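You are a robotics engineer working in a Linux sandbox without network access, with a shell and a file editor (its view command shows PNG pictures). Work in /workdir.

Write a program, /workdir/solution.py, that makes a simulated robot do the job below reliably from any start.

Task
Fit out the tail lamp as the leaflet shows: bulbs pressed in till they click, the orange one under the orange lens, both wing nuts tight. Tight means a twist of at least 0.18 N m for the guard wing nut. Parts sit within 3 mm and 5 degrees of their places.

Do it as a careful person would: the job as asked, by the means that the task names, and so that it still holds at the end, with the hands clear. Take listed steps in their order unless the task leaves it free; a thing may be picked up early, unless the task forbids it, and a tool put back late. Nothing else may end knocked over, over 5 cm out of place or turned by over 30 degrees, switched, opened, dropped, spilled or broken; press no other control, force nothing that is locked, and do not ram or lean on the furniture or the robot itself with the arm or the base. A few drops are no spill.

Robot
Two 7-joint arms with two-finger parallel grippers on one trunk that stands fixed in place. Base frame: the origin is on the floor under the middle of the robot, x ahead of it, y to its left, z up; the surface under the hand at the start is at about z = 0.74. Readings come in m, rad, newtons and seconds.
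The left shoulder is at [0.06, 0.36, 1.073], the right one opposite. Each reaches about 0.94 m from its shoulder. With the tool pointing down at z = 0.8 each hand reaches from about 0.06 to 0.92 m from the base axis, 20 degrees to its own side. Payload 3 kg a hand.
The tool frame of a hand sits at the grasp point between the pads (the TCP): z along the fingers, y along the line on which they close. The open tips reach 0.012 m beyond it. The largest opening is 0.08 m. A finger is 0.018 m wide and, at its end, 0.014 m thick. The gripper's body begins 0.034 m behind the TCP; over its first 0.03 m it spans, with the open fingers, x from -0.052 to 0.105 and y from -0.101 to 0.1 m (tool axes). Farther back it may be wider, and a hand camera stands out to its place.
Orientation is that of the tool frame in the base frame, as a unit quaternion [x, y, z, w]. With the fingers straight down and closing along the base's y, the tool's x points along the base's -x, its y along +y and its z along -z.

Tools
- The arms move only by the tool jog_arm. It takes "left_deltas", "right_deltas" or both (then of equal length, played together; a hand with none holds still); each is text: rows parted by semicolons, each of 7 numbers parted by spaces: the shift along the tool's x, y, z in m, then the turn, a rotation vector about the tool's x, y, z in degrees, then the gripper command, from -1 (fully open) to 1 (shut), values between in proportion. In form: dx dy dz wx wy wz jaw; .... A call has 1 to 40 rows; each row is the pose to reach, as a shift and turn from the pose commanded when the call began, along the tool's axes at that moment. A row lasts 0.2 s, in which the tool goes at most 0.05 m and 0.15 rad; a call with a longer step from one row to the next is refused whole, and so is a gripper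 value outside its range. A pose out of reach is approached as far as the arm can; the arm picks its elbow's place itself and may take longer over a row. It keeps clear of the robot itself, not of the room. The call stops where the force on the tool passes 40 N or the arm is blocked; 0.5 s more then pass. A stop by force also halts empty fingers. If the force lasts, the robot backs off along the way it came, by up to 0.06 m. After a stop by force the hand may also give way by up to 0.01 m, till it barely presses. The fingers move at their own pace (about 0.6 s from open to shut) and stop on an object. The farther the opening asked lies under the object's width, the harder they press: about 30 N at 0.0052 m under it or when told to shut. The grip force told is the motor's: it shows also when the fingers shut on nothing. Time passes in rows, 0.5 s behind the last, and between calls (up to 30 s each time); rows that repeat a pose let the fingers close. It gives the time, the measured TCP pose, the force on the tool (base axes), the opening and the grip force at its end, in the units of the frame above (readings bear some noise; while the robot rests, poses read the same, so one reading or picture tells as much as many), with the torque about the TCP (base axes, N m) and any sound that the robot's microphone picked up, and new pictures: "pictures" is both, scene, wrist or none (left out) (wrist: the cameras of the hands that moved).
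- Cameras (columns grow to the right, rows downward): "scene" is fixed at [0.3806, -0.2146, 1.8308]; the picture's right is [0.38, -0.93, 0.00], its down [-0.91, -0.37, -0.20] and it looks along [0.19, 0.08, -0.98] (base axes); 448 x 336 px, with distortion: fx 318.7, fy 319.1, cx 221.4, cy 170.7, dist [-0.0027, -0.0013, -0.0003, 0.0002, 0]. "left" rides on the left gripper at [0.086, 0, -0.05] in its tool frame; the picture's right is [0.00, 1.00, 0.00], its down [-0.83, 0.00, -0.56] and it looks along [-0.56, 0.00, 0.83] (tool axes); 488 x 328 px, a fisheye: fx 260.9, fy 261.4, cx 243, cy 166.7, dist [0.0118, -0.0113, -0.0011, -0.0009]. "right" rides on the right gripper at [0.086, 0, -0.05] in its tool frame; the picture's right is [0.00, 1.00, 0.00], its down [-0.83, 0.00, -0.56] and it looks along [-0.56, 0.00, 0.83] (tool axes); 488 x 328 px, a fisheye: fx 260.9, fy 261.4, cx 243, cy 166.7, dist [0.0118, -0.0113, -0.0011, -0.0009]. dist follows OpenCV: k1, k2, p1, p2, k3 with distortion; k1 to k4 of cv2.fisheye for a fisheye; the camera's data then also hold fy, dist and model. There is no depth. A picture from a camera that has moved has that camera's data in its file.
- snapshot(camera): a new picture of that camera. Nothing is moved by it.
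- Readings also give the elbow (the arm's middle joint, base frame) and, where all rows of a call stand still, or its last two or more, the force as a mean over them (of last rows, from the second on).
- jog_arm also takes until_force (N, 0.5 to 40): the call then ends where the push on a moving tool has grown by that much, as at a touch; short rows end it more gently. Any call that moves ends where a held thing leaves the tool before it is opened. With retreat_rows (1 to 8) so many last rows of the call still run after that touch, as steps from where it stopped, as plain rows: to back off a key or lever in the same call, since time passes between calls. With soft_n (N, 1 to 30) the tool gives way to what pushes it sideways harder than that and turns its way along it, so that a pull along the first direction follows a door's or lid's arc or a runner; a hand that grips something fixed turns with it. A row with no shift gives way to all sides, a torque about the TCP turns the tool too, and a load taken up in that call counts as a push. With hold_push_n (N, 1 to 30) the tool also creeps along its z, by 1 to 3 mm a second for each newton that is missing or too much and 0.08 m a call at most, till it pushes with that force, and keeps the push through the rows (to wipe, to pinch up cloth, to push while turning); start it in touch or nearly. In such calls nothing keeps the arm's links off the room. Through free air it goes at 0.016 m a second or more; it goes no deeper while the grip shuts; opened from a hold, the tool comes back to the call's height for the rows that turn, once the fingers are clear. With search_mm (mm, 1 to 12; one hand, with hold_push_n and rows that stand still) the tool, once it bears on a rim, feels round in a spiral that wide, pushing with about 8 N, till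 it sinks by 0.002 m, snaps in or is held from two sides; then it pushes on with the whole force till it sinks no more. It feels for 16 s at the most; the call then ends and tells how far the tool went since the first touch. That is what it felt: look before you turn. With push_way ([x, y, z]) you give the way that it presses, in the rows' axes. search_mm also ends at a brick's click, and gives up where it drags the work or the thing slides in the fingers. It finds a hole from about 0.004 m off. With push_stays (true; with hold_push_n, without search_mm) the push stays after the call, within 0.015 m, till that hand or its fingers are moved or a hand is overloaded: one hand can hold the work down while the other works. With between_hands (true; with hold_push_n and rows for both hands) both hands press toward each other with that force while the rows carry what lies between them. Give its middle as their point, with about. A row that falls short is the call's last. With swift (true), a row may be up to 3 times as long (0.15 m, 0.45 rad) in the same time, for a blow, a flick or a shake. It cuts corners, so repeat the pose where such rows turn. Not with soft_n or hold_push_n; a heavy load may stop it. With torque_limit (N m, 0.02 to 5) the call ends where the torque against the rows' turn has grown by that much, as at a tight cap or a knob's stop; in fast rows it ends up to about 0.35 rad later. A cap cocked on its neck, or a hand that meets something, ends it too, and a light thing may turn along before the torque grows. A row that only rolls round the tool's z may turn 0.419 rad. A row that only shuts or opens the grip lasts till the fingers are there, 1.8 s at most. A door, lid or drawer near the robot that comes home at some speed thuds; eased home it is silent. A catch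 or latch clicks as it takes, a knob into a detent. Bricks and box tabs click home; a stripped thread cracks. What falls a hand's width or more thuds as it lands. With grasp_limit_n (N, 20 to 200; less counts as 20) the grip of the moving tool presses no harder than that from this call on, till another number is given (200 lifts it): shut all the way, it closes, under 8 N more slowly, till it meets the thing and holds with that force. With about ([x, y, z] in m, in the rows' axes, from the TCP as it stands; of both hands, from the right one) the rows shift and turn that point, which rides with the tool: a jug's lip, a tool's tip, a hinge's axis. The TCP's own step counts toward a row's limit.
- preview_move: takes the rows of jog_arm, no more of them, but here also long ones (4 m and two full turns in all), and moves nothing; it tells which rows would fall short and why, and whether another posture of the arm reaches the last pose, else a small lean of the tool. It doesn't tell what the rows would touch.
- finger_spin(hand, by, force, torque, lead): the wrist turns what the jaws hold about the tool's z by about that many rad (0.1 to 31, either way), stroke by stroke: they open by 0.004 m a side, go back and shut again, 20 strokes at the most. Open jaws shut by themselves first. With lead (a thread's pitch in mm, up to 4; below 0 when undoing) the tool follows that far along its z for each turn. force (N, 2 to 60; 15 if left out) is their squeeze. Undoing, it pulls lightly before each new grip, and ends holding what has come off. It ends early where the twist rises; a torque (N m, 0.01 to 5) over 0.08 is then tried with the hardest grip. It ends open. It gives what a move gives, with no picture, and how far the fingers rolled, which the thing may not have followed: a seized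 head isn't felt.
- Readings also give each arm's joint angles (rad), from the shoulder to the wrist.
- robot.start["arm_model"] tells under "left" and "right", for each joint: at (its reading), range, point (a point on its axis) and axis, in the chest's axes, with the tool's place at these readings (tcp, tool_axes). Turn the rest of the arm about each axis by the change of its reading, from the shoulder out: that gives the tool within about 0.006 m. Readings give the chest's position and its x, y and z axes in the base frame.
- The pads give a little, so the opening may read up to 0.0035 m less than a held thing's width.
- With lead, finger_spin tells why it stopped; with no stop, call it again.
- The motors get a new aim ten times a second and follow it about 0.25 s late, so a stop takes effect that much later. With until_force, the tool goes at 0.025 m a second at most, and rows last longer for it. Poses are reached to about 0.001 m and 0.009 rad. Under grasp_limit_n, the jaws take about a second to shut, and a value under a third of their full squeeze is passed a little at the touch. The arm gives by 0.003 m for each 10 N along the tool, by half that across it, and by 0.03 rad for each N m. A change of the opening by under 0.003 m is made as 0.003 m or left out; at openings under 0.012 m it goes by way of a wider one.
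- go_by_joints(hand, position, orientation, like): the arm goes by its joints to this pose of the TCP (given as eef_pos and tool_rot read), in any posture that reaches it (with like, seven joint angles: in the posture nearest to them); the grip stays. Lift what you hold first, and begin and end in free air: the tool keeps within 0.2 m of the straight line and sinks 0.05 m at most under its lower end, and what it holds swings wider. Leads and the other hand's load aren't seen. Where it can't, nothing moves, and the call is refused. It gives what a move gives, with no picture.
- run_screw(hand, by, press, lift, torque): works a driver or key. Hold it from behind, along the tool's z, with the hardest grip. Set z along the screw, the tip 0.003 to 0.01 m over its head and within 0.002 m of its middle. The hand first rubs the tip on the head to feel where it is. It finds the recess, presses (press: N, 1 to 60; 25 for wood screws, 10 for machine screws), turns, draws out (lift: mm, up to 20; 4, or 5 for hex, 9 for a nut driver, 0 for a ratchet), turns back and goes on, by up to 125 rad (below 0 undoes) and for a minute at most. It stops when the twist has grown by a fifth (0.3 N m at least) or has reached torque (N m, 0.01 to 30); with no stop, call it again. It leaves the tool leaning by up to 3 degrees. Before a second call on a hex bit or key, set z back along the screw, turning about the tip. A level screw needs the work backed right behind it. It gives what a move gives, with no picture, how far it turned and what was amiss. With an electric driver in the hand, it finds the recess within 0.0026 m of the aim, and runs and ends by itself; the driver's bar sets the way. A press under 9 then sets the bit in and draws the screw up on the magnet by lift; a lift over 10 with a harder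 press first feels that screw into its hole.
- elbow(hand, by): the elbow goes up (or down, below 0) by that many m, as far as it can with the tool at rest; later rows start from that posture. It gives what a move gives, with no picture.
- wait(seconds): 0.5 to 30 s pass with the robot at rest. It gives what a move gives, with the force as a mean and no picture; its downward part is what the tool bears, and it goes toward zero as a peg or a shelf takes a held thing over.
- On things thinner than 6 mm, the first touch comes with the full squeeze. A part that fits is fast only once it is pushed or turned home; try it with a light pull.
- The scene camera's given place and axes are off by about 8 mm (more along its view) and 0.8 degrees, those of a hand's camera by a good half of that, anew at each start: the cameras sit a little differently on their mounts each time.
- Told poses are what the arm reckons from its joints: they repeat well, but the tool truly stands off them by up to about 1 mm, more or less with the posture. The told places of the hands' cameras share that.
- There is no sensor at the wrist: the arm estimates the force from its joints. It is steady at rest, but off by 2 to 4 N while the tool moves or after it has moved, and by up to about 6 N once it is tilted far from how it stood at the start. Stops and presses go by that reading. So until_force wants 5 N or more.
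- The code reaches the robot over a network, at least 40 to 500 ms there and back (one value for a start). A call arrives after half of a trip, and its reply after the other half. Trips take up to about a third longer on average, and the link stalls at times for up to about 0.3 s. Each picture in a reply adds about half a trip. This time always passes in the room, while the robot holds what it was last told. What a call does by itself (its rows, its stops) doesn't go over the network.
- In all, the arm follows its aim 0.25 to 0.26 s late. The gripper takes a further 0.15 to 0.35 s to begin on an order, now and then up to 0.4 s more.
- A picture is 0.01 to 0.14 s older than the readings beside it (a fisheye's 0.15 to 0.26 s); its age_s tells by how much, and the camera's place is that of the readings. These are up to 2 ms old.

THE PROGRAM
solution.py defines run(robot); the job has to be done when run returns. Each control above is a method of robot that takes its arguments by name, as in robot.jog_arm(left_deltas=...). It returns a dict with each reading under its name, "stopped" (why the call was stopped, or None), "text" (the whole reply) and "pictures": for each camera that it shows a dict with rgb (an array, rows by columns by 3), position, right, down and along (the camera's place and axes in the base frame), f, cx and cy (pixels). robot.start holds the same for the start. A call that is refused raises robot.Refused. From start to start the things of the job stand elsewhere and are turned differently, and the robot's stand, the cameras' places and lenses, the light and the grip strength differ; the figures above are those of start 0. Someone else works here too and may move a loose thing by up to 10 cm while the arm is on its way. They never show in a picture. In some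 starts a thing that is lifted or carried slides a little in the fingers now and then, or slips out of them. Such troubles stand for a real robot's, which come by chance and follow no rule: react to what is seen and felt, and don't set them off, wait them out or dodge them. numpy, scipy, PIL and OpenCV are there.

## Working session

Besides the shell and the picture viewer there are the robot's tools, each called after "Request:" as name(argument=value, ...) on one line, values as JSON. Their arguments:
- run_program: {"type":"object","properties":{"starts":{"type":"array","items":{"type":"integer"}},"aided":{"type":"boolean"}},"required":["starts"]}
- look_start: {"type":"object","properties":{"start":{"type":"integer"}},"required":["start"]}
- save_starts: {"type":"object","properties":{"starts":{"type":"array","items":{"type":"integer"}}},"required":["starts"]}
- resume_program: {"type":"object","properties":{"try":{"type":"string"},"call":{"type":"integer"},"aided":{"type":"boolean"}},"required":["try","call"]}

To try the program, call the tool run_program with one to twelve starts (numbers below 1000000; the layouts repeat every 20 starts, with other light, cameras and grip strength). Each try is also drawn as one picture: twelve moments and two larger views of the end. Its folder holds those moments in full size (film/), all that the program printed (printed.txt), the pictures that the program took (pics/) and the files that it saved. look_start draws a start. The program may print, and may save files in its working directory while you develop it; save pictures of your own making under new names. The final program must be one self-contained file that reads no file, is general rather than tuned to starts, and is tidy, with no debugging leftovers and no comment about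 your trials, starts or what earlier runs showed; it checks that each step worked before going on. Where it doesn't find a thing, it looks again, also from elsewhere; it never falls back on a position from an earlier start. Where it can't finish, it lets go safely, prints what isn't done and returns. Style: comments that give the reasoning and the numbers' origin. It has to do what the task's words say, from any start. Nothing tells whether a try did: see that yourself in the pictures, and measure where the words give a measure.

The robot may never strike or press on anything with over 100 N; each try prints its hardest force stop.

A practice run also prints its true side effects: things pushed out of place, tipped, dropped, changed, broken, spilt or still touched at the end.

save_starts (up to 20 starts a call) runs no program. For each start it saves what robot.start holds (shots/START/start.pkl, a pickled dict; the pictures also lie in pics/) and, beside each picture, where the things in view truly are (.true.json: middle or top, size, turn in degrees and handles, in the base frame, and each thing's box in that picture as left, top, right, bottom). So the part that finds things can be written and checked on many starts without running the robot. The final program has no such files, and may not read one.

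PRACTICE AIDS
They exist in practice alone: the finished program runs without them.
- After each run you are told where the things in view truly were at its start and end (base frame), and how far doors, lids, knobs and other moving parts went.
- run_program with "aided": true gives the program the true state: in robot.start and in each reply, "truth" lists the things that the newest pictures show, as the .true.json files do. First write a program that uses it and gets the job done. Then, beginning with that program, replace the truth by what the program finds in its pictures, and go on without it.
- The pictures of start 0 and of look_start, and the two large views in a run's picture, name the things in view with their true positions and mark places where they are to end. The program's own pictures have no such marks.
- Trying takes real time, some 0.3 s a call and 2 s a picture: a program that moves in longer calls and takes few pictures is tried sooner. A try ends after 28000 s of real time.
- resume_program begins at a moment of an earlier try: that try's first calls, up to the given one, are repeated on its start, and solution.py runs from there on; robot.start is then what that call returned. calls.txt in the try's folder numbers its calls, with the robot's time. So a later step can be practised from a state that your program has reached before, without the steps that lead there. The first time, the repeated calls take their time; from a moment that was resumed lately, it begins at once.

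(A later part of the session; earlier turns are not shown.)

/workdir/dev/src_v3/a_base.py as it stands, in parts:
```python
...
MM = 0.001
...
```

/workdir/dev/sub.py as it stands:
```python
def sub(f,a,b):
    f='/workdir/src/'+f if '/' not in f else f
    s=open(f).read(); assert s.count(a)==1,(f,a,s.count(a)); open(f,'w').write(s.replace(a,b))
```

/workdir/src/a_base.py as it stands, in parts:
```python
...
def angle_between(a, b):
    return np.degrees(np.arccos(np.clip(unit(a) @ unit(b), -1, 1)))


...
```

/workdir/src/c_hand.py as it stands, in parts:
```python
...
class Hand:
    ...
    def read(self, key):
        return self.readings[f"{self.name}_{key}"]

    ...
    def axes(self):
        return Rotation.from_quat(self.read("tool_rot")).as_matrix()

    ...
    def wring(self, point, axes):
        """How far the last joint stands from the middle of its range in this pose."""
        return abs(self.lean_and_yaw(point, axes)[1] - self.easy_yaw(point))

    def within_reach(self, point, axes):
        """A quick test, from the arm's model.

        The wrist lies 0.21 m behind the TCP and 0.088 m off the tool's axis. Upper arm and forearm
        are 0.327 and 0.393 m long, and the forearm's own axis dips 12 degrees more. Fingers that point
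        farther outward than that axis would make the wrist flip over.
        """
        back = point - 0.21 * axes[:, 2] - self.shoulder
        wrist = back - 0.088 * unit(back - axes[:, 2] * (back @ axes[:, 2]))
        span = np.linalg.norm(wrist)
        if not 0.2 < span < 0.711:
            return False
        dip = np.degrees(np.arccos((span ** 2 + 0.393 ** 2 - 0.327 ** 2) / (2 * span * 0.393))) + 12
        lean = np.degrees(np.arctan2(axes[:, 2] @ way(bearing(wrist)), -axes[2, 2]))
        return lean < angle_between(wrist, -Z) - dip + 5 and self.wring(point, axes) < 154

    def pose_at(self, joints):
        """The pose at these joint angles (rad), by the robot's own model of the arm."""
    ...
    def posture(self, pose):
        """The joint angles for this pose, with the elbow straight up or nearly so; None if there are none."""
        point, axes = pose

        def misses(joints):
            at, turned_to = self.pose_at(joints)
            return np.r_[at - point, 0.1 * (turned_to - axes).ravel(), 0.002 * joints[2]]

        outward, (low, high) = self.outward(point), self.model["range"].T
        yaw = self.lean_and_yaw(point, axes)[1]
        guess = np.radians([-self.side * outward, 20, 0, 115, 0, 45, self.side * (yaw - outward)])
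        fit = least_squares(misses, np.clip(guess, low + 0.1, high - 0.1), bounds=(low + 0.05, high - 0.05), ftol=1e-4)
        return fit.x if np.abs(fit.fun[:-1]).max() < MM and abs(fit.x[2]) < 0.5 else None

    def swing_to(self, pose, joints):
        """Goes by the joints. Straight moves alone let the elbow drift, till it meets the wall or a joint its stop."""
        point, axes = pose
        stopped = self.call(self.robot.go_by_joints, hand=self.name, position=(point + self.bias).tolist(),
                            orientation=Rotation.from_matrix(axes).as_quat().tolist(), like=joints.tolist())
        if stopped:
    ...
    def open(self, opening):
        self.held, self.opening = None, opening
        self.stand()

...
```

```bash
cd /workdir && cat dev/rec.py dev/all.py dev/full.py dev/build.sh dev/sub.py dev/ld.py t12.py t13.py
```

```text
# ---- dev recorder
import pickle as _pk, time as _tm
np.set_printoptions(precision=4, suppress=True, linewidth=200)
REC=dict(n=0,truth=[],t0=_tm.time(),w=None,tag='',quiet=False)
_NAMES={'clear bulb':'clear bulb','orange bulb':'orange bulb','bowl':'reflector bowl','wing nut':'guard wing nut','guard':'lamp guard'}
_print=print; _LOG=open('log.txt','w'); _JL=open('joints.txt','w')
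def say(*a): _print('[%5.0f %4.0f]'%(REC['w'].readings['time'],_tm.time()-REC['t0']),*a,flush=True,file=_LOG)
def print(*a): say(*a); _print(*[str(x)[:130] for x in a],flush=True)
def true_of(part):
    ts=[t for t in REC['truth'] if t['name']==_NAMES.get(part.kind.name,part.kind.name)]
    return min(ts,key=lambda t:np.linalg.norm(part.centre-t['centre'])) if ts else None
def cmp(part):
    t=true_of(part)
    return '%s at %s tilt %.0f m%.2f'%(part.kind.name,part.centre,part.tilt,part.match)+(' roll %.0f'%np.degrees(np.arcsin(part.axes[2,0])) if part.kind is NUT else '')+(' | err %s true tilt %s yaw %s'%(np.round((part.centre-t['centre'])*1000,1),t['tilt'],t['yaw']) if t else '')
class _Robot:
    def __init__(s,r): s.r=r; s.Refused=r.Refused; s.start=r.start; s.calls=0
    def __getattr__(s,k):
        f=getattr(s.r,k)
        def g(**kw):
            s.calls+=1; out=f(**kw)
            if k=='snapshot':
                REC['truth']=out.get('truth') or []; w=REC['w']; h=w.left if kw['camera']=='left' else w.right
                import inspect as _in
                tag='/'.join(fr.function for fr in _in.stack()[2:6])
                _pk.dump(dict(pic=out['pictures'][kw['camera']],truth=REC['truth'],tag=tag,state=state(w),hand=h.name),open('look_%04d.pkl'%s.calls,'wb'))
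            elif k in ('jog_arm','go_by_joints'):
                w=REC['w']
                if k=='go_by_joints': kw[kw['hand']+'_deltas']=';'*98
                for h in ('left','right'):
                    if h+'_deltas' in kw: _print(s.calls,'%.0f'%out['time'],h[0],len(kw[h+'_deltas'].split(';')),np.array(out[h+'_eef_pos']).round(3),'j',np.degrees(out[h+'_joint angles']).round(),'el',np.array(out[h+'_elbow']).round(2),[l[:200] for l in out['text'].split('\n') if l.split(':')[0] not in out and 'joints allow' not in l and l.strip()],file=_JL,flush=True)
                if w.bench:
                    g=out['right_elbow'][1]-w.bench.lamp.middle[1]
                    if g<REC.get('elbow',-0.42)-0.005: REC['elbow']=g; say('   elbow y rel %.3f'%g,'call',s.calls)
                if out.get('heard'): say('   heard',out['heard'],'call',s.calls)
                st=out['stopped'] or ''
                if st and not any(x in st for x in ('changed by as much','sank and bears')): say('   stopped:',st[:150],'call',s.calls)
            return out
        return g
def _p(p): return None if p is None else (KINDS.index(p.kind),p.centre,p.axes)
def state(w):
    b=w.bench
    return dict(hands={h.name:dict(tcp=h.tcp,axes=h.axes,width=h.width,opening=h.opening,mount=h.mount,dark_grey=h.dark_grey,bias=h.bias,held=_p(h.held)) for h in w.hands},
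        lamp=b and (b.lamp.middle,b.lamp.yaw),loose=b and [_p(p) for p in b.loose],fitted=b and [_p(p) for p in b.fitted],rounds=w.rounds,started=_p(getattr(w,'started_nut',None)))
def restore(w,st):
    P=lambda p: p and Part(KINDS[p[0]],p[1],p[2])
    for h in w.hands:
        for k in ('opening','mount','dark_grey','bias'): setattr(h,k,st['hands'][h.name][k])
        h.held=P(st['hands'][h.name]['held'])
    w.bench=Bench(Lamp(*st['lamp'])); w.bench.loose=[P(p) for p in st['loose']]; w.bench.fitted=[P(p) for p in st['fitted']]; w.rounds=st['rounds']; w.calibrated=True; w.started_nut=P(st.get('started'))
_init=Worker.__init__
def _i(s,robot):
    REC['w']=s; REC['t0']=_tm.time(); REC['robot']=_Robot(robot); _init(s,REC['robot'])
Worker.__init__=_i
def wrap_log(cls,name,before=None,after=None):
    f=getattr(cls,name)
    def g(s,*a,**k):
        if before: before(s,*a,**k)
        out=f(s,*a,**k)
        if after: after(s,out,*a,**k)
        return out
    setattr(cls,name,g)
wrap_log(Worker,'find_lamp',after=lambda s,o:say('lamp',s.bench.lamp.middle,round(s.bench.lamp.yaw,2),'bias',s.left.bias*1000))
wrap_log(Worker,'survey',after=lambda s,o:say('survey missing',[(k.name,s.bench.missing(k)) for k in KINDS if s.bench.missing(k)],'call',REC['robot'].calls))
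wrap_log(Worker,'inspect',after=lambda s,o,h,p:say('  inspect',h.name,[cmp(q) for q in o if q.kind is p.kind] or 'LOST '+cmp(p)))
wrap_log(Worker,'pick',before=lambda s,h,p,g:say('  pick',h.name,p.kind.name,'call',REC['robot'].calls,'tcp',g.tcp,'lean %.0f open %.0f w %.0f cost %.1f feel %.0f'%(angle_between(g.axes[:,2],-Z),g.opening*1e3,g.width*1e3,g.cost,g.feel*1e3)))
wrap_log(Hand,'shut',after=lambda s,o,f:say('    shut',s.name,s.width,s.read('finger_force'),'z %.4f'%s.tcp[2],'F',s.read('contact_force')))
wrap_log(Worker,'lower',after=lambda s,o,h,p,*a,**k:say('    lowered',h.name,'over %.1f'%(o*1000),'xy err',np.round((h.tcp-p[0])[:2]*1000,1),'at',p[0]))

def calls(): return REC['robot'].calls
def _save(s,name): _pk.dump(state(s),open('state_%04d.pkl'%calls(),'wb')); say('==',name,'call',calls())
for _n in ('fit_bulb','set_in','start_nut','tighten_nut'): wrap_log(Fitter,_n,before=lambda s,*a,_n=_n:_save(s,_n+' '+' '.join(k.name for x in a for k in x[:1])))
wrap_log(Fitter,'free_hands',before=lambda s:say('RECOVER call',calls()))
wrap_log(Worker,'lay_down',before=lambda s,h,n,l=None:say('  lay_down',h.name,h.held.kind.name,'lean',l is not None and round(angle_between(l[:,2],-Z)),'call',calls()))
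wrap_log(Fitter,'find_started_nut',after=lambda s,o,h:say('    nut seen',np.round((o.centre-s.started_nut.centre)*1000,1),'yaw',round(wrap(bearing(o.axes[:,0])-bearing(s.started_nut.axes[:,0]),180)),cmp(o)))
wrap_log(Hand,'feel',after=lambda s,o,p,force=8,**k:force>20 and say('    pressed',s.tcp,'F',s.read('contact_force')))
_fb=find_blade
def find_blade(v,t,a):
    p,c=_fb(v,t,a); b=c.argmax(); say('    blade',b,np.round(p[:2]*1000,1),'%.2f/%.3f'%(c[b],np.roll(c,-b)[25:-25].max())); return p,c
def _hold(s,h): REC['prior']=h.held
wrap_log(Fitter,'check_hold',before=_hold,after=lambda s,o,h:say('    hold moved',np.round((o.within(h.tcp,h.axes).centre-REC['prior'].centre)*1000,1),'%.1f deg'%angle_between(o.within(h.tcp,h.axes).axes[:,2],REC['prior'].axes[:,2]),cmp(o)))
wrap_log(Fitter,'confirm',after=lambda s,o,h,seat:say('    confirm off',np.round((o.centre-seat.centre)*1000,1),cmp(o)))
wrap_log(Hand,'stand',after=lambda s,o,*a,**k:k.get('hold_push_n') and say('    push',k,'tcp',s.tcp,'F',s.read('contact_force'),'w',s.width))
wrap_log(Fitter,'finish_nut',before=lambda s,h,p,a:say('    finish at z',h.tcp[2],'ff',h.read('finger_force'),'w',h.width,'Tz',h.read('wrist_torque')[2]))
def _roll(s,o,p,a,d,*x,**k):
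    if s.opening==SPANNER and d>0: say('      roll %.0f z %.4f ff %s w %s Tz %s'%(d,s.tcp[2],s.read('finger_force'),s.width,s.read('wrist_torque')[2]))
wrap_log(Hand,'roll',after=_roll)

def guarded(f):
    def g(robot):
        try: f(robot)
        except Exception as e:
            import traceback; say(traceback.format_exc()); _print('CRASH',repr(e)[:150],[fr.name for fr in traceback.extract_tb(e.__traceback__) if fr.name!='g'])
    return g
MOST_TROUBLES=3
@guarded
def run(robot):
    f=Fitter(robot)
    stages = {BULBS: f.fit_bulb, (BOWL,): lambda: f.set_in((BOWL,)), LENSES: lambda: f.set_in(LENSES), (GUARD,): lambda: f.set_in((GUARD,)), (NUT,): f.fit_nut}
    f.persist(f.find_lamp, lambda: f.calibrated)
    for kinds, step in stages.items():
        try: f.persist(step, lambda: not any(map(f.unfitted, kinds)))
        except Trouble: print('GAVE UP',kinds[0].name); f.free_hands(); f.survey()
    f.stand_down(); print('END',calls())
run=guarded(run)
#!/bin/sh
# usage: dev/build.sh [extra dev files]; builds solution.py
cd /workdir
if [ $# -eq 0 ]; then cat src/*.py > solution.py; else cat src/*.py dev/rec.py "$@" > solution.py; fi
python3 -c "compile(open('solution.py').read(),'s','exec')" && wc -l solution.py
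def sub(f,a,b):
    f='/workdir/src/'+f if '/' not in f else f
    s=open(f).read(); assert s.count(a)==1,(f,a,s.count(a)); open(f,'w').write(s.replace(a,b))
import pickle,glob,sys,time,numpy as np
sys.path.insert(0,'/workdir')
from mont import mont
np.set_printoptions(precision=3,suppress=True,linewidth=200)
for _f in sorted(glob.glob('/workdir/src/*.py')): exec(compile(open(_f).read(),_f,'exec'))
RUNS=['018_start%d'%s for s in (2,3,4,6,7,9,10,11,16,17,18,19)]+['017_start%d'%s for s in (1,5,12,15)]
def load(run,mask=True):
    D=pickle.load(open(f'/workdir/runs/{run}/data.pkl','rb'))
    for hand in ('left','right'):
        m,H,yaw=D['info'][hand]; es=[e for e in D['log'] if e['hand']==hand]
        for e in es: e['view']=View(e['pic'],m,np.ones(3),np.zeros(3))
        P=np.concatenate([grid(at_height(H,0.79)+y*way(yaw+90),0.03,0.006,0.002) for y in (-0.084,0,0.084)])
        x=np.concatenate([e['view'].sample(e['view'].rgb,P).reshape(-1,3) for e in es if e['tag']=='cal']); x=x[x.min(1)>1]
        w=x[(x[:,1]<np.percentile(x[:,1],80))].mean(0); D['grey_'+hand]=w
        for e in es:
            e['view'].calibrate(m,w)
            if mask: e['view'].hide([b.grown(0.002).placed(e['tcp'],e['axes']) for b in finger_blocks(e['width'])+BODY_BLOCKS[:1]])
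    return D
def show(ims,scale=1,cols=4,out='v/m.png'):
    o=[]
    for im in ims:
        im=np.asarray(im)
        if im.ndim==2: im=np.dstack([np.clip(im*127+127,0,255)]*3)
        o.append(np.ascontiguousarray(np.clip(im,0,255).astype(np.uint8)[...,::-1]))
    mont(o,out,scale,cols)
def alltruth(D):
    out=[]
    for e in D['log']:
        for t in e['truth'] or []:
            if not any(o['name']==t['name'] and np.linalg.norm(np.subtract(o['centre'],t['centre']))<0.01 for o in out): out.append(t)
    return out
def crop(v,im,c,half=48):
    uv=v.pixels(np.array(c)); return cv2.getRectSubPix(np.asarray(im,np.float32),(2*half,2*half),(float(uv[0]),float(uv[1])))
def overlay(v,parts,c=None,half=48,k=3,im=None):
    im=v.rgb*1.25 if im is None else np.dstack([im*127+127]*3)
    if c is None: o=np.zeros(2); big=im
    else:
        o=np.round(v.pixels(np.array(c)))-half; big=cv2.getRectSubPix(im.astype(np.float32),(2*half,2*half),(float(o[0]+half-0.5),float(o[1]+half-0.5)))
    big=np.clip(cv2.resize(big,None,fx=k,fy=k,interpolation=cv2.INTER_CUBIC),0,255).astype(np.uint8)
    for p in parts:
        for u in (v.pixels(p.outline(v)[0])-o+0.5)*k-0.5: cv2.circle(big,tuple(int(x) for x in np.round(u)),1 if k>1 else 0,(0,255,255),-1)
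    return big
KIND={'clear bulb':CLEAR_BULB,'orange bulb':ORANGE_BULB,'reflector bowl':BOWL,'guard wing nut':NUT,'red lens':RED_LENS,'orange lens':ORANGE_LENS,'white lens':WHITE_LENS,'lamp guard':GUARD}
def closeups(D,word):
    es=[e for e in D['log'] if e['tag'][0]=='close' and word in e['tag'][1]]
    return [(es[i]['tag'][1],np.array(es[i]['tag'][2]),[es[i]['view'],es[i+1]['view']],es[i]) for i in range(0,len(es),2)]
class FakeHand(Hand):
    def __init__(s,name,st):
        s.name=name; s.side=1 if name=='left' else -1; s.shoulder=np.array([0.06,0.36*s.side,1.073]); s.st=st
        s.opening=st['opening']; s.mount=st['mount']; s.dark_grey=st['dark_grey']; s.bias=st['bias']; s.held=_P(st['held'])
    tcp=property(lambda s:s.st['tcp']); axes=property(lambda s:s.st['axes']); width=property(lambda s:s.st['width'])
def _P(p): return p and Part(KINDS[p[0]],p[1],p[2])
def look(f):
    e=pickle.load(open(f,'rb')); st=e['state']; hs={n:FakeHand(n,st['hands'][n]) for n in ('left','right')}
    h=hs[e['hand']]; o=hs['left' if e['hand']=='right' else 'right']
    v=View(e['pic'],h.mount,h.dark_grey,h.bias); v.hide([b.grown(2*MM) for b in h.blocks[:7]]); v.hide([b.grown(0.01) for b in o.blocks])
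    e['view']=v; e['h']=h; e['o']=o; e['file']=f
    if st['lamp']:
        b=Bench(Lamp(*st['lamp'])); b.loose=[_P(p) for p in st['loose']]; b.fitted=[_P(p) for p in st['fitted']]; e['bench']=b
    return e
def looks(run,word=''):
    out=[]
    for f in sorted(glob.glob(f'/workdir/runs/{run}/look_*.pkl')):
        if word in pickle.load(open(f,'rb'))['tag']: out.append(look(f))
    return out
exec(open('dev/ld.py').read())
START=pickle.load(open(sorted(glob.glob('shots/*/start.pkl'))[0],'rb'))
class Mock:
    Refused=KeyError
    def __init__(s): s.start=START; s.r=dict(START); s.n=0; s.grip=0.02
    def setpose(s,n,p,R,j=None):
        h=getattr(s.w,n); s.r[n+'_eef_pos']=list(p); s.r[n+'_tool_rot']=Rotation.from_matrix(R).as_quat()
        if j is None:
            j=h.posture((np.array(p),R))
            if j is None: print('   !! unreachable',n,p,angle_between(R[:,2],-Z)); j=s.r[n+'_joint angles']
        s.r[n+'_joint angles']=j
        if abs(j[4])>1.9 or j[5]<-0.1 or abs(j[2])>0.1: print('   ! posture',n,np.degrees(j).round(),np.array(p))
    def jog_arm(s,**k):
        s.n+=1
        for n in ('left','right'):
            if n+'_deltas' in k:
                h=getattr(s.w,n); row=np.array(k[n+'_deltas'].split(';')[-1].split(),float)
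                s.setpose(n,h.tcp+h.axes@row[:3],h.axes@Rotation.from_rotvec(row[3:6],degrees=True).as_matrix())
                s.r[n+'_gripper_width']=(1-row[6])*0.04 if row[6]<0.999 else (s.grip if h.width>s.grip+0.001 and not h.held else h.width)
        return dict(s.r)
    def go_by_joints(s,hand,position,orientation,like):
        s.n+=1; s.setpose(hand,position,Rotation.from_quat(orientation).as_matrix(),np.array(like)); return dict(s.r)
class F(Fitter):
    def look(s,h): return None
    def survey(s):
        for hand in s.hands:
            for x,y,pitch in SURVEY_LOOKS[hand.name]: s.look_at(hand,s.bench.lamp.at(x,y,BOARD_Z),0.28,0,pitch)
    def inspect(s,hand,part):
        s.close_views(hand,part)
        if part.kind is NUT and 3<part.tilt<30:
            part.axes=frame(part.axes[:,0],Z); part.centre[2]=s.bench.surface(part.centre)+0.0095
        elif part.kind is NUT and part.tilt>30 and part.hull[:,2].min()-s.bench.surface(part.centre)>0.0005: part.centre[2]-=part.hull[:,2].min()-s.bench.surface(part.centre)
        return [p for p in s.bench.loose if level_distance(p.centre,part.centre)<0.06]
    def pick(s,hand,part,g):
        hand.robot.grip=g.width; s.log+=' '+part.kind.name[:5]+'/'+hand.name[0]+'%.0f,%.0f'%(g.width*1000,angle_between(g.axes[:,2],-Z))
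        super().pick(hand,part,g)
    def lay_down(s,h,n,a=None):
        t=time.time(); super().lay_down(h,n,a); p=s.bench.loose[-1]; s.log+='>(%.2f,%.2f t%.0f %.1fs)'%(*(p.centre-s.bench.lamp.middle)[:2],p.tilt,time.time()-t)
    def plug_in(s):
        h=s.right; seat,pl=s.bench.seat(h.held.kind),s.placing(h,h.held,h.width); s.lower(h,pl.pose,0.008); s.bench.fitted.append(seat); s.let_go(h,0.007); return True
    def fit_nut(s):
        seat=s.bench.seat(NUT); h=s.fetch((NUT,),[s.nut_hand(seat)]); s.lower(h,(seat.at(0.02*Z),tool(h.easy_yaw(seat.centre)+90))); s.let_go(h); s.close_views(h,seat); s.bench.fitted.append(seat)
def refine(p,*a): return Part(p.kind,p.centre,p.axes,1.0)
Hand.look=lambda s:None
def find_blade(*a): return BLADE_TIP*Z,np.eye(180)[40]
for f in sorted(glob.glob('v/state_*.pkl')):
    if len(sys.argv)>1 and f[8:-4] not in sys.argv[1:]: continue
    H,yaw,ps=pickle.load(open(f,'rb')); m=Mock(); w=m.w=F(m); w.log=''; t0=time.time()
    w.bench=Bench(Lamp(H,yaw)); w.bench.loose=[Part(KINDS[k],c,a) for k,c,a in ps]; w.survey()
    for kinds,step in {BULBS:w.fit_bulb,(BOWL,):lambda:w.set_in((BOWL,)),LENSES:lambda:w.set_in(LENSES),(GUARD,):lambda:w.set_in((GUARD,)),(NUT,):w.fit_nut}.items():
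        try:
            while any(map(w.unfitted,kinds)): step()
        except Trouble as e: w.log+=' TROUBLE %s'%e; w.left.held=w.right.held=None
        w.log+=' |'; w.log=__import__('re').sub(r' (clear|orang|bowl|red l|white)/[lr]\d+,\d+(?=[ |])','',w.log)
    print(f[8:-4],'%.0fs %d calls'%(time.time()-t0,m.n),w.log,flush=True)
src=open('t12.py').read(); exec(src[:src.index("for f in sorted(glob.glob('v/state_")])
H,yaw,ps=pickle.load(open('v/state_17.pkl','rb')); m=Mock(); w=m.w=F(m)
w.bench=Bench(Lamp(H,yaw)); w.bench.loose=[Part(KINDS[k],c,a) for k,c,a in ps if KINDS[k] is NUT]
for p in w.bench.loose:
    print(p.centre,p.tilt,p.axes[2,0],bearing(p.axes[:,2]),p.centre-H)
    gs=list(grasps(p,False)); print(len(gs),sum(w.left.within_reach(*g.pose) for g in gs),[ (round(room([g.pose],g.opening,g.width,w.bench.ground,0.01)[0]*1000,1),round(room([g.pose],g.opening,g.width,w.bench.obstacles([p]),0.01)[0]*1000,1)) for g in gs if w.left.within_reach(*g.pose)])
    for c,g in ranked(w.left,gs,w.bench.obstacles([p]),w.bench.ground)[:9]: print('  ',c,angle_between(g.axes[:,2],-Z),w.left.posture(g.pose))
rng=np.random.default_rng(0); n=bad=0; t=time.time()
for i in range(600):
    h=w.hands[i%2]; p=np.array([rng.uniform(0.33,0.95),rng.uniform(-0.5,0.45),rng.uniform(0.75,0.95)]); ax=tool(rng.uniform(0,360),rng.choice([0,8,16,24,48]),rng.uniform(0,360))
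    if h.within_reach(p,ax):
        n+=1; j=h.posture((p,ax))
        if j is None: bad+=1; print('fail',h.name,p,'d %.2f'%level_distance(p,h.shoulder),'lean %.0f'%angle_between(ax[:,2],-Z),'to %.0f'%wrap(bearing(ax[:,2])-h.outward(p)),'yaw %.0f'%(h.lean_and_yaw(p,ax)[1]-h.easy_yaw(p)))
        elif abs(j[2])>0.1 or abs(j[4])>1.8: print('odd',h.name,p,np.degrees(j).round())
print(n,bad,(time.time()-t)/n)
```

```bash
cd /workdir && cat > /tmp/e.py <<'EOF'
exec(open('dev/sub.py').read())
sub('c_hand.py','''        def misses(joints):
            at, turned_to = self.pose_at(joints)
            return np.r_[at - point, 0.1 * (turned_to - axes).ravel(), 0.002 * joints[2]]
''','''        def misses(joints, upright):
            at, turned_to = self.pose_at(joints)
            return np.r_[at - point, 0.1 * (turned_to - axes).ravel(), upright * joints[2]]
''')
sub('c_hand.py','''        guess = np.radians([-self.side * outward, 20, 0, 115, 0, 45, self.side * (yaw - outward)])
        fit = least_squares(misses, np.clip(guess, low + 0.1, high - 0.1), bounds=(low + 0.05, high - 0.05), ftol=1e-4)
        return fit.x if np.abs(fit.fun[:-1]).max() < MM and abs(fit.x[2]) < 0.5 else None
''','''        guess = np.radians([-self.side * outward, 20, 0, 115, 0, 45, self.side * (yaw - outward)])
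        joints = np.clip(guess, low + 0.1, high - 0.1)
        for upright in (0.05, 0.002):
            fit = least_squares(misses, joints, bounds=(low + 0.05, high - 0.05), ftol=1e-4, args=(upright,))
            joints = fit.x
            if np.abs(fit.fun[:-1]).max() < MM and abs(joints[2]) < 0.5:
                return joints
        return None
''')
EOF
python3 /tmp/e.py && python3 t13.py | tail -30
```

```text
   12.9921606257613 0.0 [ 0.125  0.884  0.     1.548 -0.     0.709  0.684]
   12.997027688847632 0.0 [ 0.121  0.896  0.     1.526 -0.     0.72   0.418]
   13.00025610384503 0.0 [ 0.127  0.87   0.     1.575 -0.     0.696  0.424]
   13.137535806024607 0.0 [ 0.125  0.885  0.     1.547 -0.     0.71  -2.458]
[0.716 0.371 0.759] 90.00000000000001 -0.5503209281801709 66.18003002370338 [ 0.064  0.401 -0.015]
288 240 [(np.float64(1.0), np.float64(10.0)), (np.float64(1.0), np.float64(10.0)), (np.float64(1.0), np.float64(10.0)), (np.float64(1.0), np.float64(10.0)), (np.float64(1.5), np.float64(10.0)), (np.float64(1.0), np.float64(10.0)), (np.float64(1.0), np.float64(10.0)), (np.float64(1.3), np.float64(10.0)), (np.float64(1.0), np.float64(10.0)), (np.float64(1.0), np.float64(10.0)), (np.float64(1.1), np.float64(10.0)), (np.float64(1.0), np.float64(10.0)), (np.float64(1.0), np.float64(10.0)), (np.float64(1.0), np.float64(10.0)), (np.float64(1.0), np.float64(10.0)), (np.float64(2.0), np.float64(10.0)), (np.float64(2.5), np.float64(10.0)), (np.float64(1.1), np.float64(10.0)), (np.float64(2.4), np.float64(10.0)), (np.float64(4.0), np.float64(10.0)), (np.float64(1.0), np.float64(10.0)), (np.float64(2.7), np.float64(10.0)), (np.float64(4.8), np.float64(10.0)), (np.float64(1.0), np.float64(10.0)), (np.float64(1.0), np.float64(10.0)), (np.float64(1.0), np.float64(10.0)), (np.float64(1.0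), np.float64(10.0)), (np.float64(2.1), np.float64(10.0)), (np.float64(3.0), np.float64(10.0)), (np.float64(1.5), np.float64(10.0)), (np.float64(3.0), np.float64(10.0)), (np.float64(4.3), np.float64(10.0)), (np.float64(2.0), np.float64(10.0)), (np.float64(3.9), np.float64(10.0)), (np.float64(5.7), np.float64(10.0)), (np.float64(1.8), np.float64(10.0)), (np.float64(1.0), np.float64(10.0)), (np.float64(1.0), np.float64(10.0)), (np.float64(1.0), np.float64(10.0)), (np.float64(1.0), np.float64(10.0)), (np.float64(1.7), np.float64(10.0)), (np.float64(1.0), np.float64(10.0)), (np.float64(1.0), np.float64(10.0)), (np.float64(2.0), np.float64(10.0)), (np.float64(1.0), np.float64(10.0)), (np.float64(1.0), np.float64(10.0)), (np.float64(2.5), np.float64(10.0)), (np.float64(1.0), np.float64(10.0)), (np.float64(1.0), np.float64(10.0)), (np.float64(1.0), np.float64(10.0)), (np.float64(1.0), np.float64(10.0)), (np.float64(1.0), np.float64(10.0)), (np.float64(1.0), np.float64(10.0)), (np.float64(1.0), np.float64(10.0)), (np.float64(1.0), np.float64(10.0)), (np.float64(1.0), np.float64(10.0)), (np.float64(1.0), np.float64(10.0)), (np.float64(1.0), np.float64(10.0)), (np.float64(1.0), np.float64(10.0)), (np.float64(1.0), np.float64(10.0)), (np.float64(1.0), np.float64(10.0)), (np.float64(1.0), np.float64(10.0)), (np.float64(1.0), np.float64(10.0)), (np.float64(1.0), np.float64(10.0)), (np.float64(1.0), np.float64(10.0)), (np.float64(1.0), np.float64(10.0)), (np.float64(1.0), np.float64(10.0)), (np.float64(1.0), np.float64(10.0)), (np.float64(1.0), np.float64(10.0)), (np.float64(1.0), np.float64(10.0)), (np.float64(1.0), np.float64(10.0)), (np.float64(1.0), np.float64(10.0)), (np.float64(1.0), np.float64(10.0)), (np.float64(1.0), np.float64(10.0)), (np.float64(1.0), np.float64(10.0)), (np.float64(1.0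), np.float64(10.0)), (np.float64(1.0), np.float64(10.0)), (np.float64(1.0), np.float64(10.0)), (np.float64(1.0), np.float64(10.0)), (np.float64(1.0), np.float64(10.0)), (np.float64(1.0), np.float64(10.0)), (np.float64(1.0), np.float64(10.0)), (np.float64(1.0), np.float64(10.0)), (np.float64(1.0), np.float64(10.0)), (np.float64(1.0), np.float64(10.0)), (np.float64(1.0), np.float64(10.0)), (np.float64(1.0), np.float64(10.0)), (np.float64(1.0), np.float64(10.0)), (np.float64(1.0), np.float64(10.0)), (np.float64(1.0), np.float64(10.0)), (np.float64(1.0), np.float64(10.0)), (np.float64(1.0), np.float64(10.0)), (np.float64(1.0), np.float64(10.0)), (np.float64(1.0), np.float64(10.0)), (np.float64(1.0), np.float64(10.0)), (np.float64(1.0), np.float64(10.0)), (np.float64(1.0), np.float64(10.0)), (np.float64(1.0), np.float64(10.0)), (np.float64(1.0), np.float64(10.0)), (np.float64(1.0), np.float64(10.0)), (np.float64(1.0), np.float64(10.0)), (np.float64(1.0), np.float64(10.0)), (np.float64(1.0), np.float64(10.0)), (np.float64(1.0), np.float64(10.0)), (np.float64(1.0), np.float64(10.0)), (np.float64(1.0), np.float64(10.0)), (np.float64(1.0), np.float64(10.0)), (np.float64(1.0), np.float64(10.0)), (np.float64(1.0), np.float64(10.0)), (np.float64(1.0), np.float64(10.0)), (np.float64(1.0), np.float64(10.0)), (np.float64(1.0), np.float64(10.0)), (np.float64(1.0), np.float64(10.0)), (np.float64(1.0), np.float64(10.0)), (np.float64(1.0), np.float64(10.0)), (np.float64(1.0), np.float64(10.0)), (np.float64(1.0), np.float64(10.0)), (np.float64(1.0), np.float64(10.0)), (np.float64(1.0), np.float64(10.0)), (np.float64(1.0), np.float64(10.0)), (np.float64(1.0), np.float64(10.0)), (np.float64(1.0), np.float64(10.0)), (np.float64(1.0), np.float64(10.0)), (np.float64(1.0), np.float64(10.0)), (np.float64(1.0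), np.float64(10.0)), (np.float64(1.0), np.float64(10.0)), (np.float64(1.0), np.float64(10.0)), (np.float64(1.0), np.float64(10.0)), (np.float64(1.0), np.float64(10.0)), (np.float64(1.0), np.float64(3.5)), (np.float64(1.0), np.float64(4.6)), (np.float64(1.0), np.float64(1.3)), (np.float64(1.0), np.float64(10.0)), (np.float64(1.0), np.float64(10.0)), (np.float64(1.0), np.float64(10.0)), (np.float64(1.0), np.float64(10.0)), (np.float64(1.0), np.float64(10.0)), (np.float64(1.0), np.float64(10.0)), (np.float64(1.0), np.float64(10.0)), (np.float64(1.0), np.float64(10.0)), (np.float64(1.0), np.float64(10.0)), (np.float64(1.0), np.float64(-1.3)), (np.float64(1.0), np.float64(-1.3)), (np.float64(1.0), np.float64(-1.3)), (np.float64(1.0), np.float64(10.0)), (np.float64(1.0), np.float64(10.0)), (np.float64(1.0), np.float64(10.0)), (np.float64(1.0), np.float64(10.0)), (np.float64(1.0), np.float64(10.0)), (np.float64(1.0), np.float64(10.0)), (np.float64(1.0), np.float64(10.0)), (np.float64(1.0), np.float64(10.0)), (np.float64(1.0), np.float64(10.0)), (np.float64(1.0), np.float64(3.2)), (np.float64(1.0), np.float64(5.7)), (np.float64(1.0), np.float64(3.3)), (np.float64(1.0), np.float64(10.0)), (np.float64(1.0), np.float64(10.0)), (np.float64(1.0), np.float64(10.0)), (np.float64(1.0), np.float64(10.0)), (np.float64(1.0), np.float64(10.0)), (np.float64(1.0), np.float64(10.0)), (np.float64(1.0), np.float64(10.0)), (np.float64(1.0), np.float64(10.0)), (np.float64(1.0), np.float64(10.0)), (np.float64(1.0), np.float64(6.0)), (np.float64(1.0), np.float64(1.6)), (np.float64(1.0), np.float64(4.0)), (np.float64(1.0), np.float64(10.0)), (np.float64(1.0), np.float64(10.0)), (np.float64(1.0), np.float64(10.0)), (np.float64(1.0), np.float64(10.0)), (np.float64(1.0), np.float64(10.0)), (np.float64(1.0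), np.float64(10.0)), (np.float64(1.0), np.float64(10.0)), (np.float64(1.0), np.float64(10.0)), (np.float64(1.0), np.float64(10.0)), (np.float64(1.0), np.float64(9.3)), (np.float64(1.0), np.float64(8.5)), (np.float64(1.0), np.float64(8.6)), (np.float64(1.0), np.float64(10.0)), (np.float64(1.0), np.float64(10.0)), (np.float64(1.0), np.float64(10.0)), (np.float64(1.0), np.float64(10.0)), (np.float64(1.0), np.float64(10.0)), (np.float64(1.0), np.float64(10.0)), (np.float64(1.0), np.float64(10.0)), (np.float64(1.0), np.float64(10.0)), (np.float64(1.0), np.float64(10.0)), (np.float64(1.0), np.float64(10.0)), (np.float64(1.0), np.float64(10.0)), (np.float64(1.0), np.float64(10.0)), (np.float64(1.0), np.float64(10.0)), (np.float64(1.0), np.float64(10.0)), (np.float64(1.0), np.float64(10.0)), (np.float64(1.0), np.float64(10.0)), (np.float64(1.0), np.float64(10.0)), (np.float64(1.0), np.float64(10.0)), (np.float64(1.0), np.float64(10.0)), (np.float64(1.0), np.float64(10.0)), (np.float64(1.0), np.float64(10.0)), (np.float64(1.0), np.float64(10.0)), (np.float64(1.0), np.float64(10.0)), (np.float64(1.0), np.float64(10.0)), (np.float64(1.0), np.float64(10.0)), (np.float64(1.0), np.float64(10.0)), (np.float64(1.0), np.float64(10.0)), (np.float64(1.0), np.float64(10.0)), (np.float64(1.0), np.float64(10.0)), (np.float64(1.0), np.float64(10.0)), (np.float64(1.0), np.float64(10.0)), (np.float64(1.0), np.float64(10.0)), (np.float64(1.0), np.float64(10.0)), (np.float64(1.0), np.float64(10.0)), (np.float64(1.0), np.float64(10.0)), (np.float64(1.0), np.float64(10.0)), (np.float64(1.0), np.float64(10.0)), (np.float64(1.0), np.float64(10.0)), (np.float64(1.0), np.float64(10.0)), (np.float64(1.0), np.float64(10.0)), (np.float64(1.0), np.float64(10.0)), (np.float64(1.0), np.float64(10.0)), (np.float64(1.0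), np.float64(10.0)), (np.float64(1.0), np.float64(10.0)), (np.float64(1.0), np.float64(10.0)), (np.float64(1.0), np.float64(10.0)), (np.float64(1.0), np.float64(10.0)), (np.float64(1.0), np.float64(10.0)), (np.float64(1.0), np.float64(10.0)), (np.float64(1.0), np.float64(10.0)), (np.float64(1.0), np.float64(10.0)), (np.float64(1.0), np.float64(10.0)), (np.float64(1.0), np.float64(10.0)), (np.float64(1.0), np.float64(10.0)), (np.float64(1.0), np.float64(10.0)), (np.float64(1.0), np.float64(10.0)), (np.float64(1.0), np.float64(10.0)), (np.float64(1.0), np.float64(10.0)), (np.float64(1.0), np.float64(10.0)), (np.float64(1.0), np.float64(10.0))]
   11.02838223649429 0.0 [-0.017  0.78   0.     1.752 -0.     0.609 -0.433]
   12.02827769361356 7.999999999999981 [-0.018  0.748  0.     1.857  0.146  0.414 -0.564]
   12.501861820022587 0.0 [-0.018  0.781  0.     1.75  -0.     0.61  -0.695]
   12.585882915150744 0.0 [-0.018  0.78  -0.     1.752 -0.     0.609 -0.172]
   12.694533927080313 0.0 [-0.02   0.77   0.     1.773 -0.     0.599 -0.436]
   12.695561422641969 0.0 [-0.014  0.791 -0.     1.731 -0.     0.62  -0.429]
   13.028142845171825 15.999999999999972 [ 0.005  0.735  0.     1.925  0.462  0.249 -0.846]
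   13.501821133275982 7.999999999999981 [-0.022  0.753  0.     1.837  0.206  0.453 -0.881]
   13.585808777683937 7.999999999999981 [-0.018  0.746  0.     1.867  0.062  0.392 -0.228]
fail right [0.552 0.043 0.814] d 0.64 lean 48 to 82 yaw 130
fail right [ 0.424 -0.311  0.836] d 0.37 lean 48 to 62 yaw 132
fail left [0.55  0.369 0.9  ] d 0.49 lean 24 to 8 yaw 142
odd right [ 0.512 -0.066  0.759] [ 62.  35. -25. 130.  -6.  13. 116.]
fail left [0.359 0.416 0.855] d 0.30 lean 8 to -76 yaw -58
fail right [ 0.422 -0.395  0.785] d 0.36 lean 48 to 94 yaw 108
fail left [0.753 0.158 0.865] d 0.72 lean 48 to 54 yaw 143
odd right [ 0.439 -0.005  0.794] [  35.   25.    8.  134.   13.   19. -206.]
fail left [ 0.63  -0.077  0.867] d 0.72 lean 48 to -69 yaw -121
fail right [ 0.497 -0.318  0.768] d 0.44 lean 24 to 71 yaw 150
fail left [ 0.406 -0.025  0.843] d 0.52 lean 48 to -65 yaw -109
fail right [ 0.372 -0.258  0.838] d 0.33 lean 16 to 91 yaw 127
fail left [ 0.58  -0.151  0.779] d 0.73 lean 48 to 69 yaw 143
fail right [ 0.6   -0.265  0.906] d 0.55 lean 16 to 38 yaw 148
293 12 0.0041672874229353035
```

```bash
cd /workdir && cat > /tmp/e.py <<'EOF'
exec(open('dev/sub.py').read())
sub('c_hand.py','''        return lean < angle_between(wrist, -Z) - dip + 5 and self.wring(point, axes) < 154
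''','''        return lean < angle_between(wrist, -Z) - dip + 5 and self.wring(point, axes) + angle_between(axes[:, 2], -Z) < 154
''')
EOF
python3 /tmp/e.py && sed -i '/^for p in w.bench.loose:/,/^    for c,g in ranked/d' t13.py && python3 t13.py | tail -8; dev/build.sh dev/all.py; (python3 t12.py 17 9 5 12 2>&1 | cut -c1-400)
```

```text
fail left [0.359 0.416 0.855] d 0.30 lean 8 to -76 yaw -58
fail right [ 0.372 -0.258  0.838] d 0.33 lean 16 to 91 yaw 127
259 2 0.004476862064199558
1705 solution.py
12 28s 409 calls  orang/l19,0>(-0.18,0.32 t68 0.8s) clear/l19,0>(-0.13,0.28 t122 0.9s) | | | guard/r16,25>(-0.18,0.08 t0 0.3s) guard/l14,0 | wing /l20,0>(-0.13,0.28 t90 0.7s) wing /l31,16>(-0.13,0.28 t26 0.5s) wing /l3,0 wing /l20,16>(-0.13,0.32 t90 0.9s) wing /l31,16>(-0.13,0.32 t26 0.5s) wing /r3,0 |
   ! posture left [ 19.  28.  -8. 138. -59.  11. 116.] [0.521 0.249 0.753]
   ! posture left [ 19.  28.  -8. 138. -59.  11. 116.] [0.521 0.249 0.753]
17 32s 380 calls  clear/l19,0>(-0.13,0.32 t90 1.0s) orang/l19,0>(-0.13,0.32 t90 1.0s) clear/l18,12>(-0.13,0.32 t90 0.9s) | | | guard/r16,34>(-0.18,0.12 t0 0.3s) guard/l14,0 | wing /l20,0>(-0.13,0.28 t90 0.8s) wing /l31,16>(-0.13,0.28 t26 0.6s) wing /l3,0 TROUBLE there is no room to take the wing nut |
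5 27s 393 calls  clear/l19,0>(-0.13,0.32 t90 1.0s) clear/l19,0>(-0.13,0.32 t90 1.0s) orang/l18,12>(-0.13,0.24 t90 0.8s) | | | guard/r16,34>(-0.18,0.12 t0 0.3s) guard/l14,0 | wing /l31,24>(-0.13,0.28 t18 0.7s) wing /l3,0 wing /l31,24>(-0.13,0.28 t18 0.7s) wing /r3,0 |
9 45s 459 calls  clear/l19,0>(-0.13,0.24 t90 0.7s) clear/l45,0>(-0.13,0.32 t90 0.8s) | | | guard/r16,10>(-0.18,0.00 t0 0.3s) guard/l14,0 | wing /l20,0>(-0.13,0.32 t90 0.7s) wing /l31,16>(-0.13,0.32 t26 0.5s) wing /l3,0 wing /l20,0>(-0.13,0.32 t73 0.7s) wing /l20,0>(-0.13,0.32 t73 0.7s) wing /l20,0>(-0.13,0.32 t73 0.7s) wing /l20,0>(-0.13,0.32 t73 0.7s) wing /l20,0>(-0.13,0.32 t73 0.7s) wing /l20,0
```

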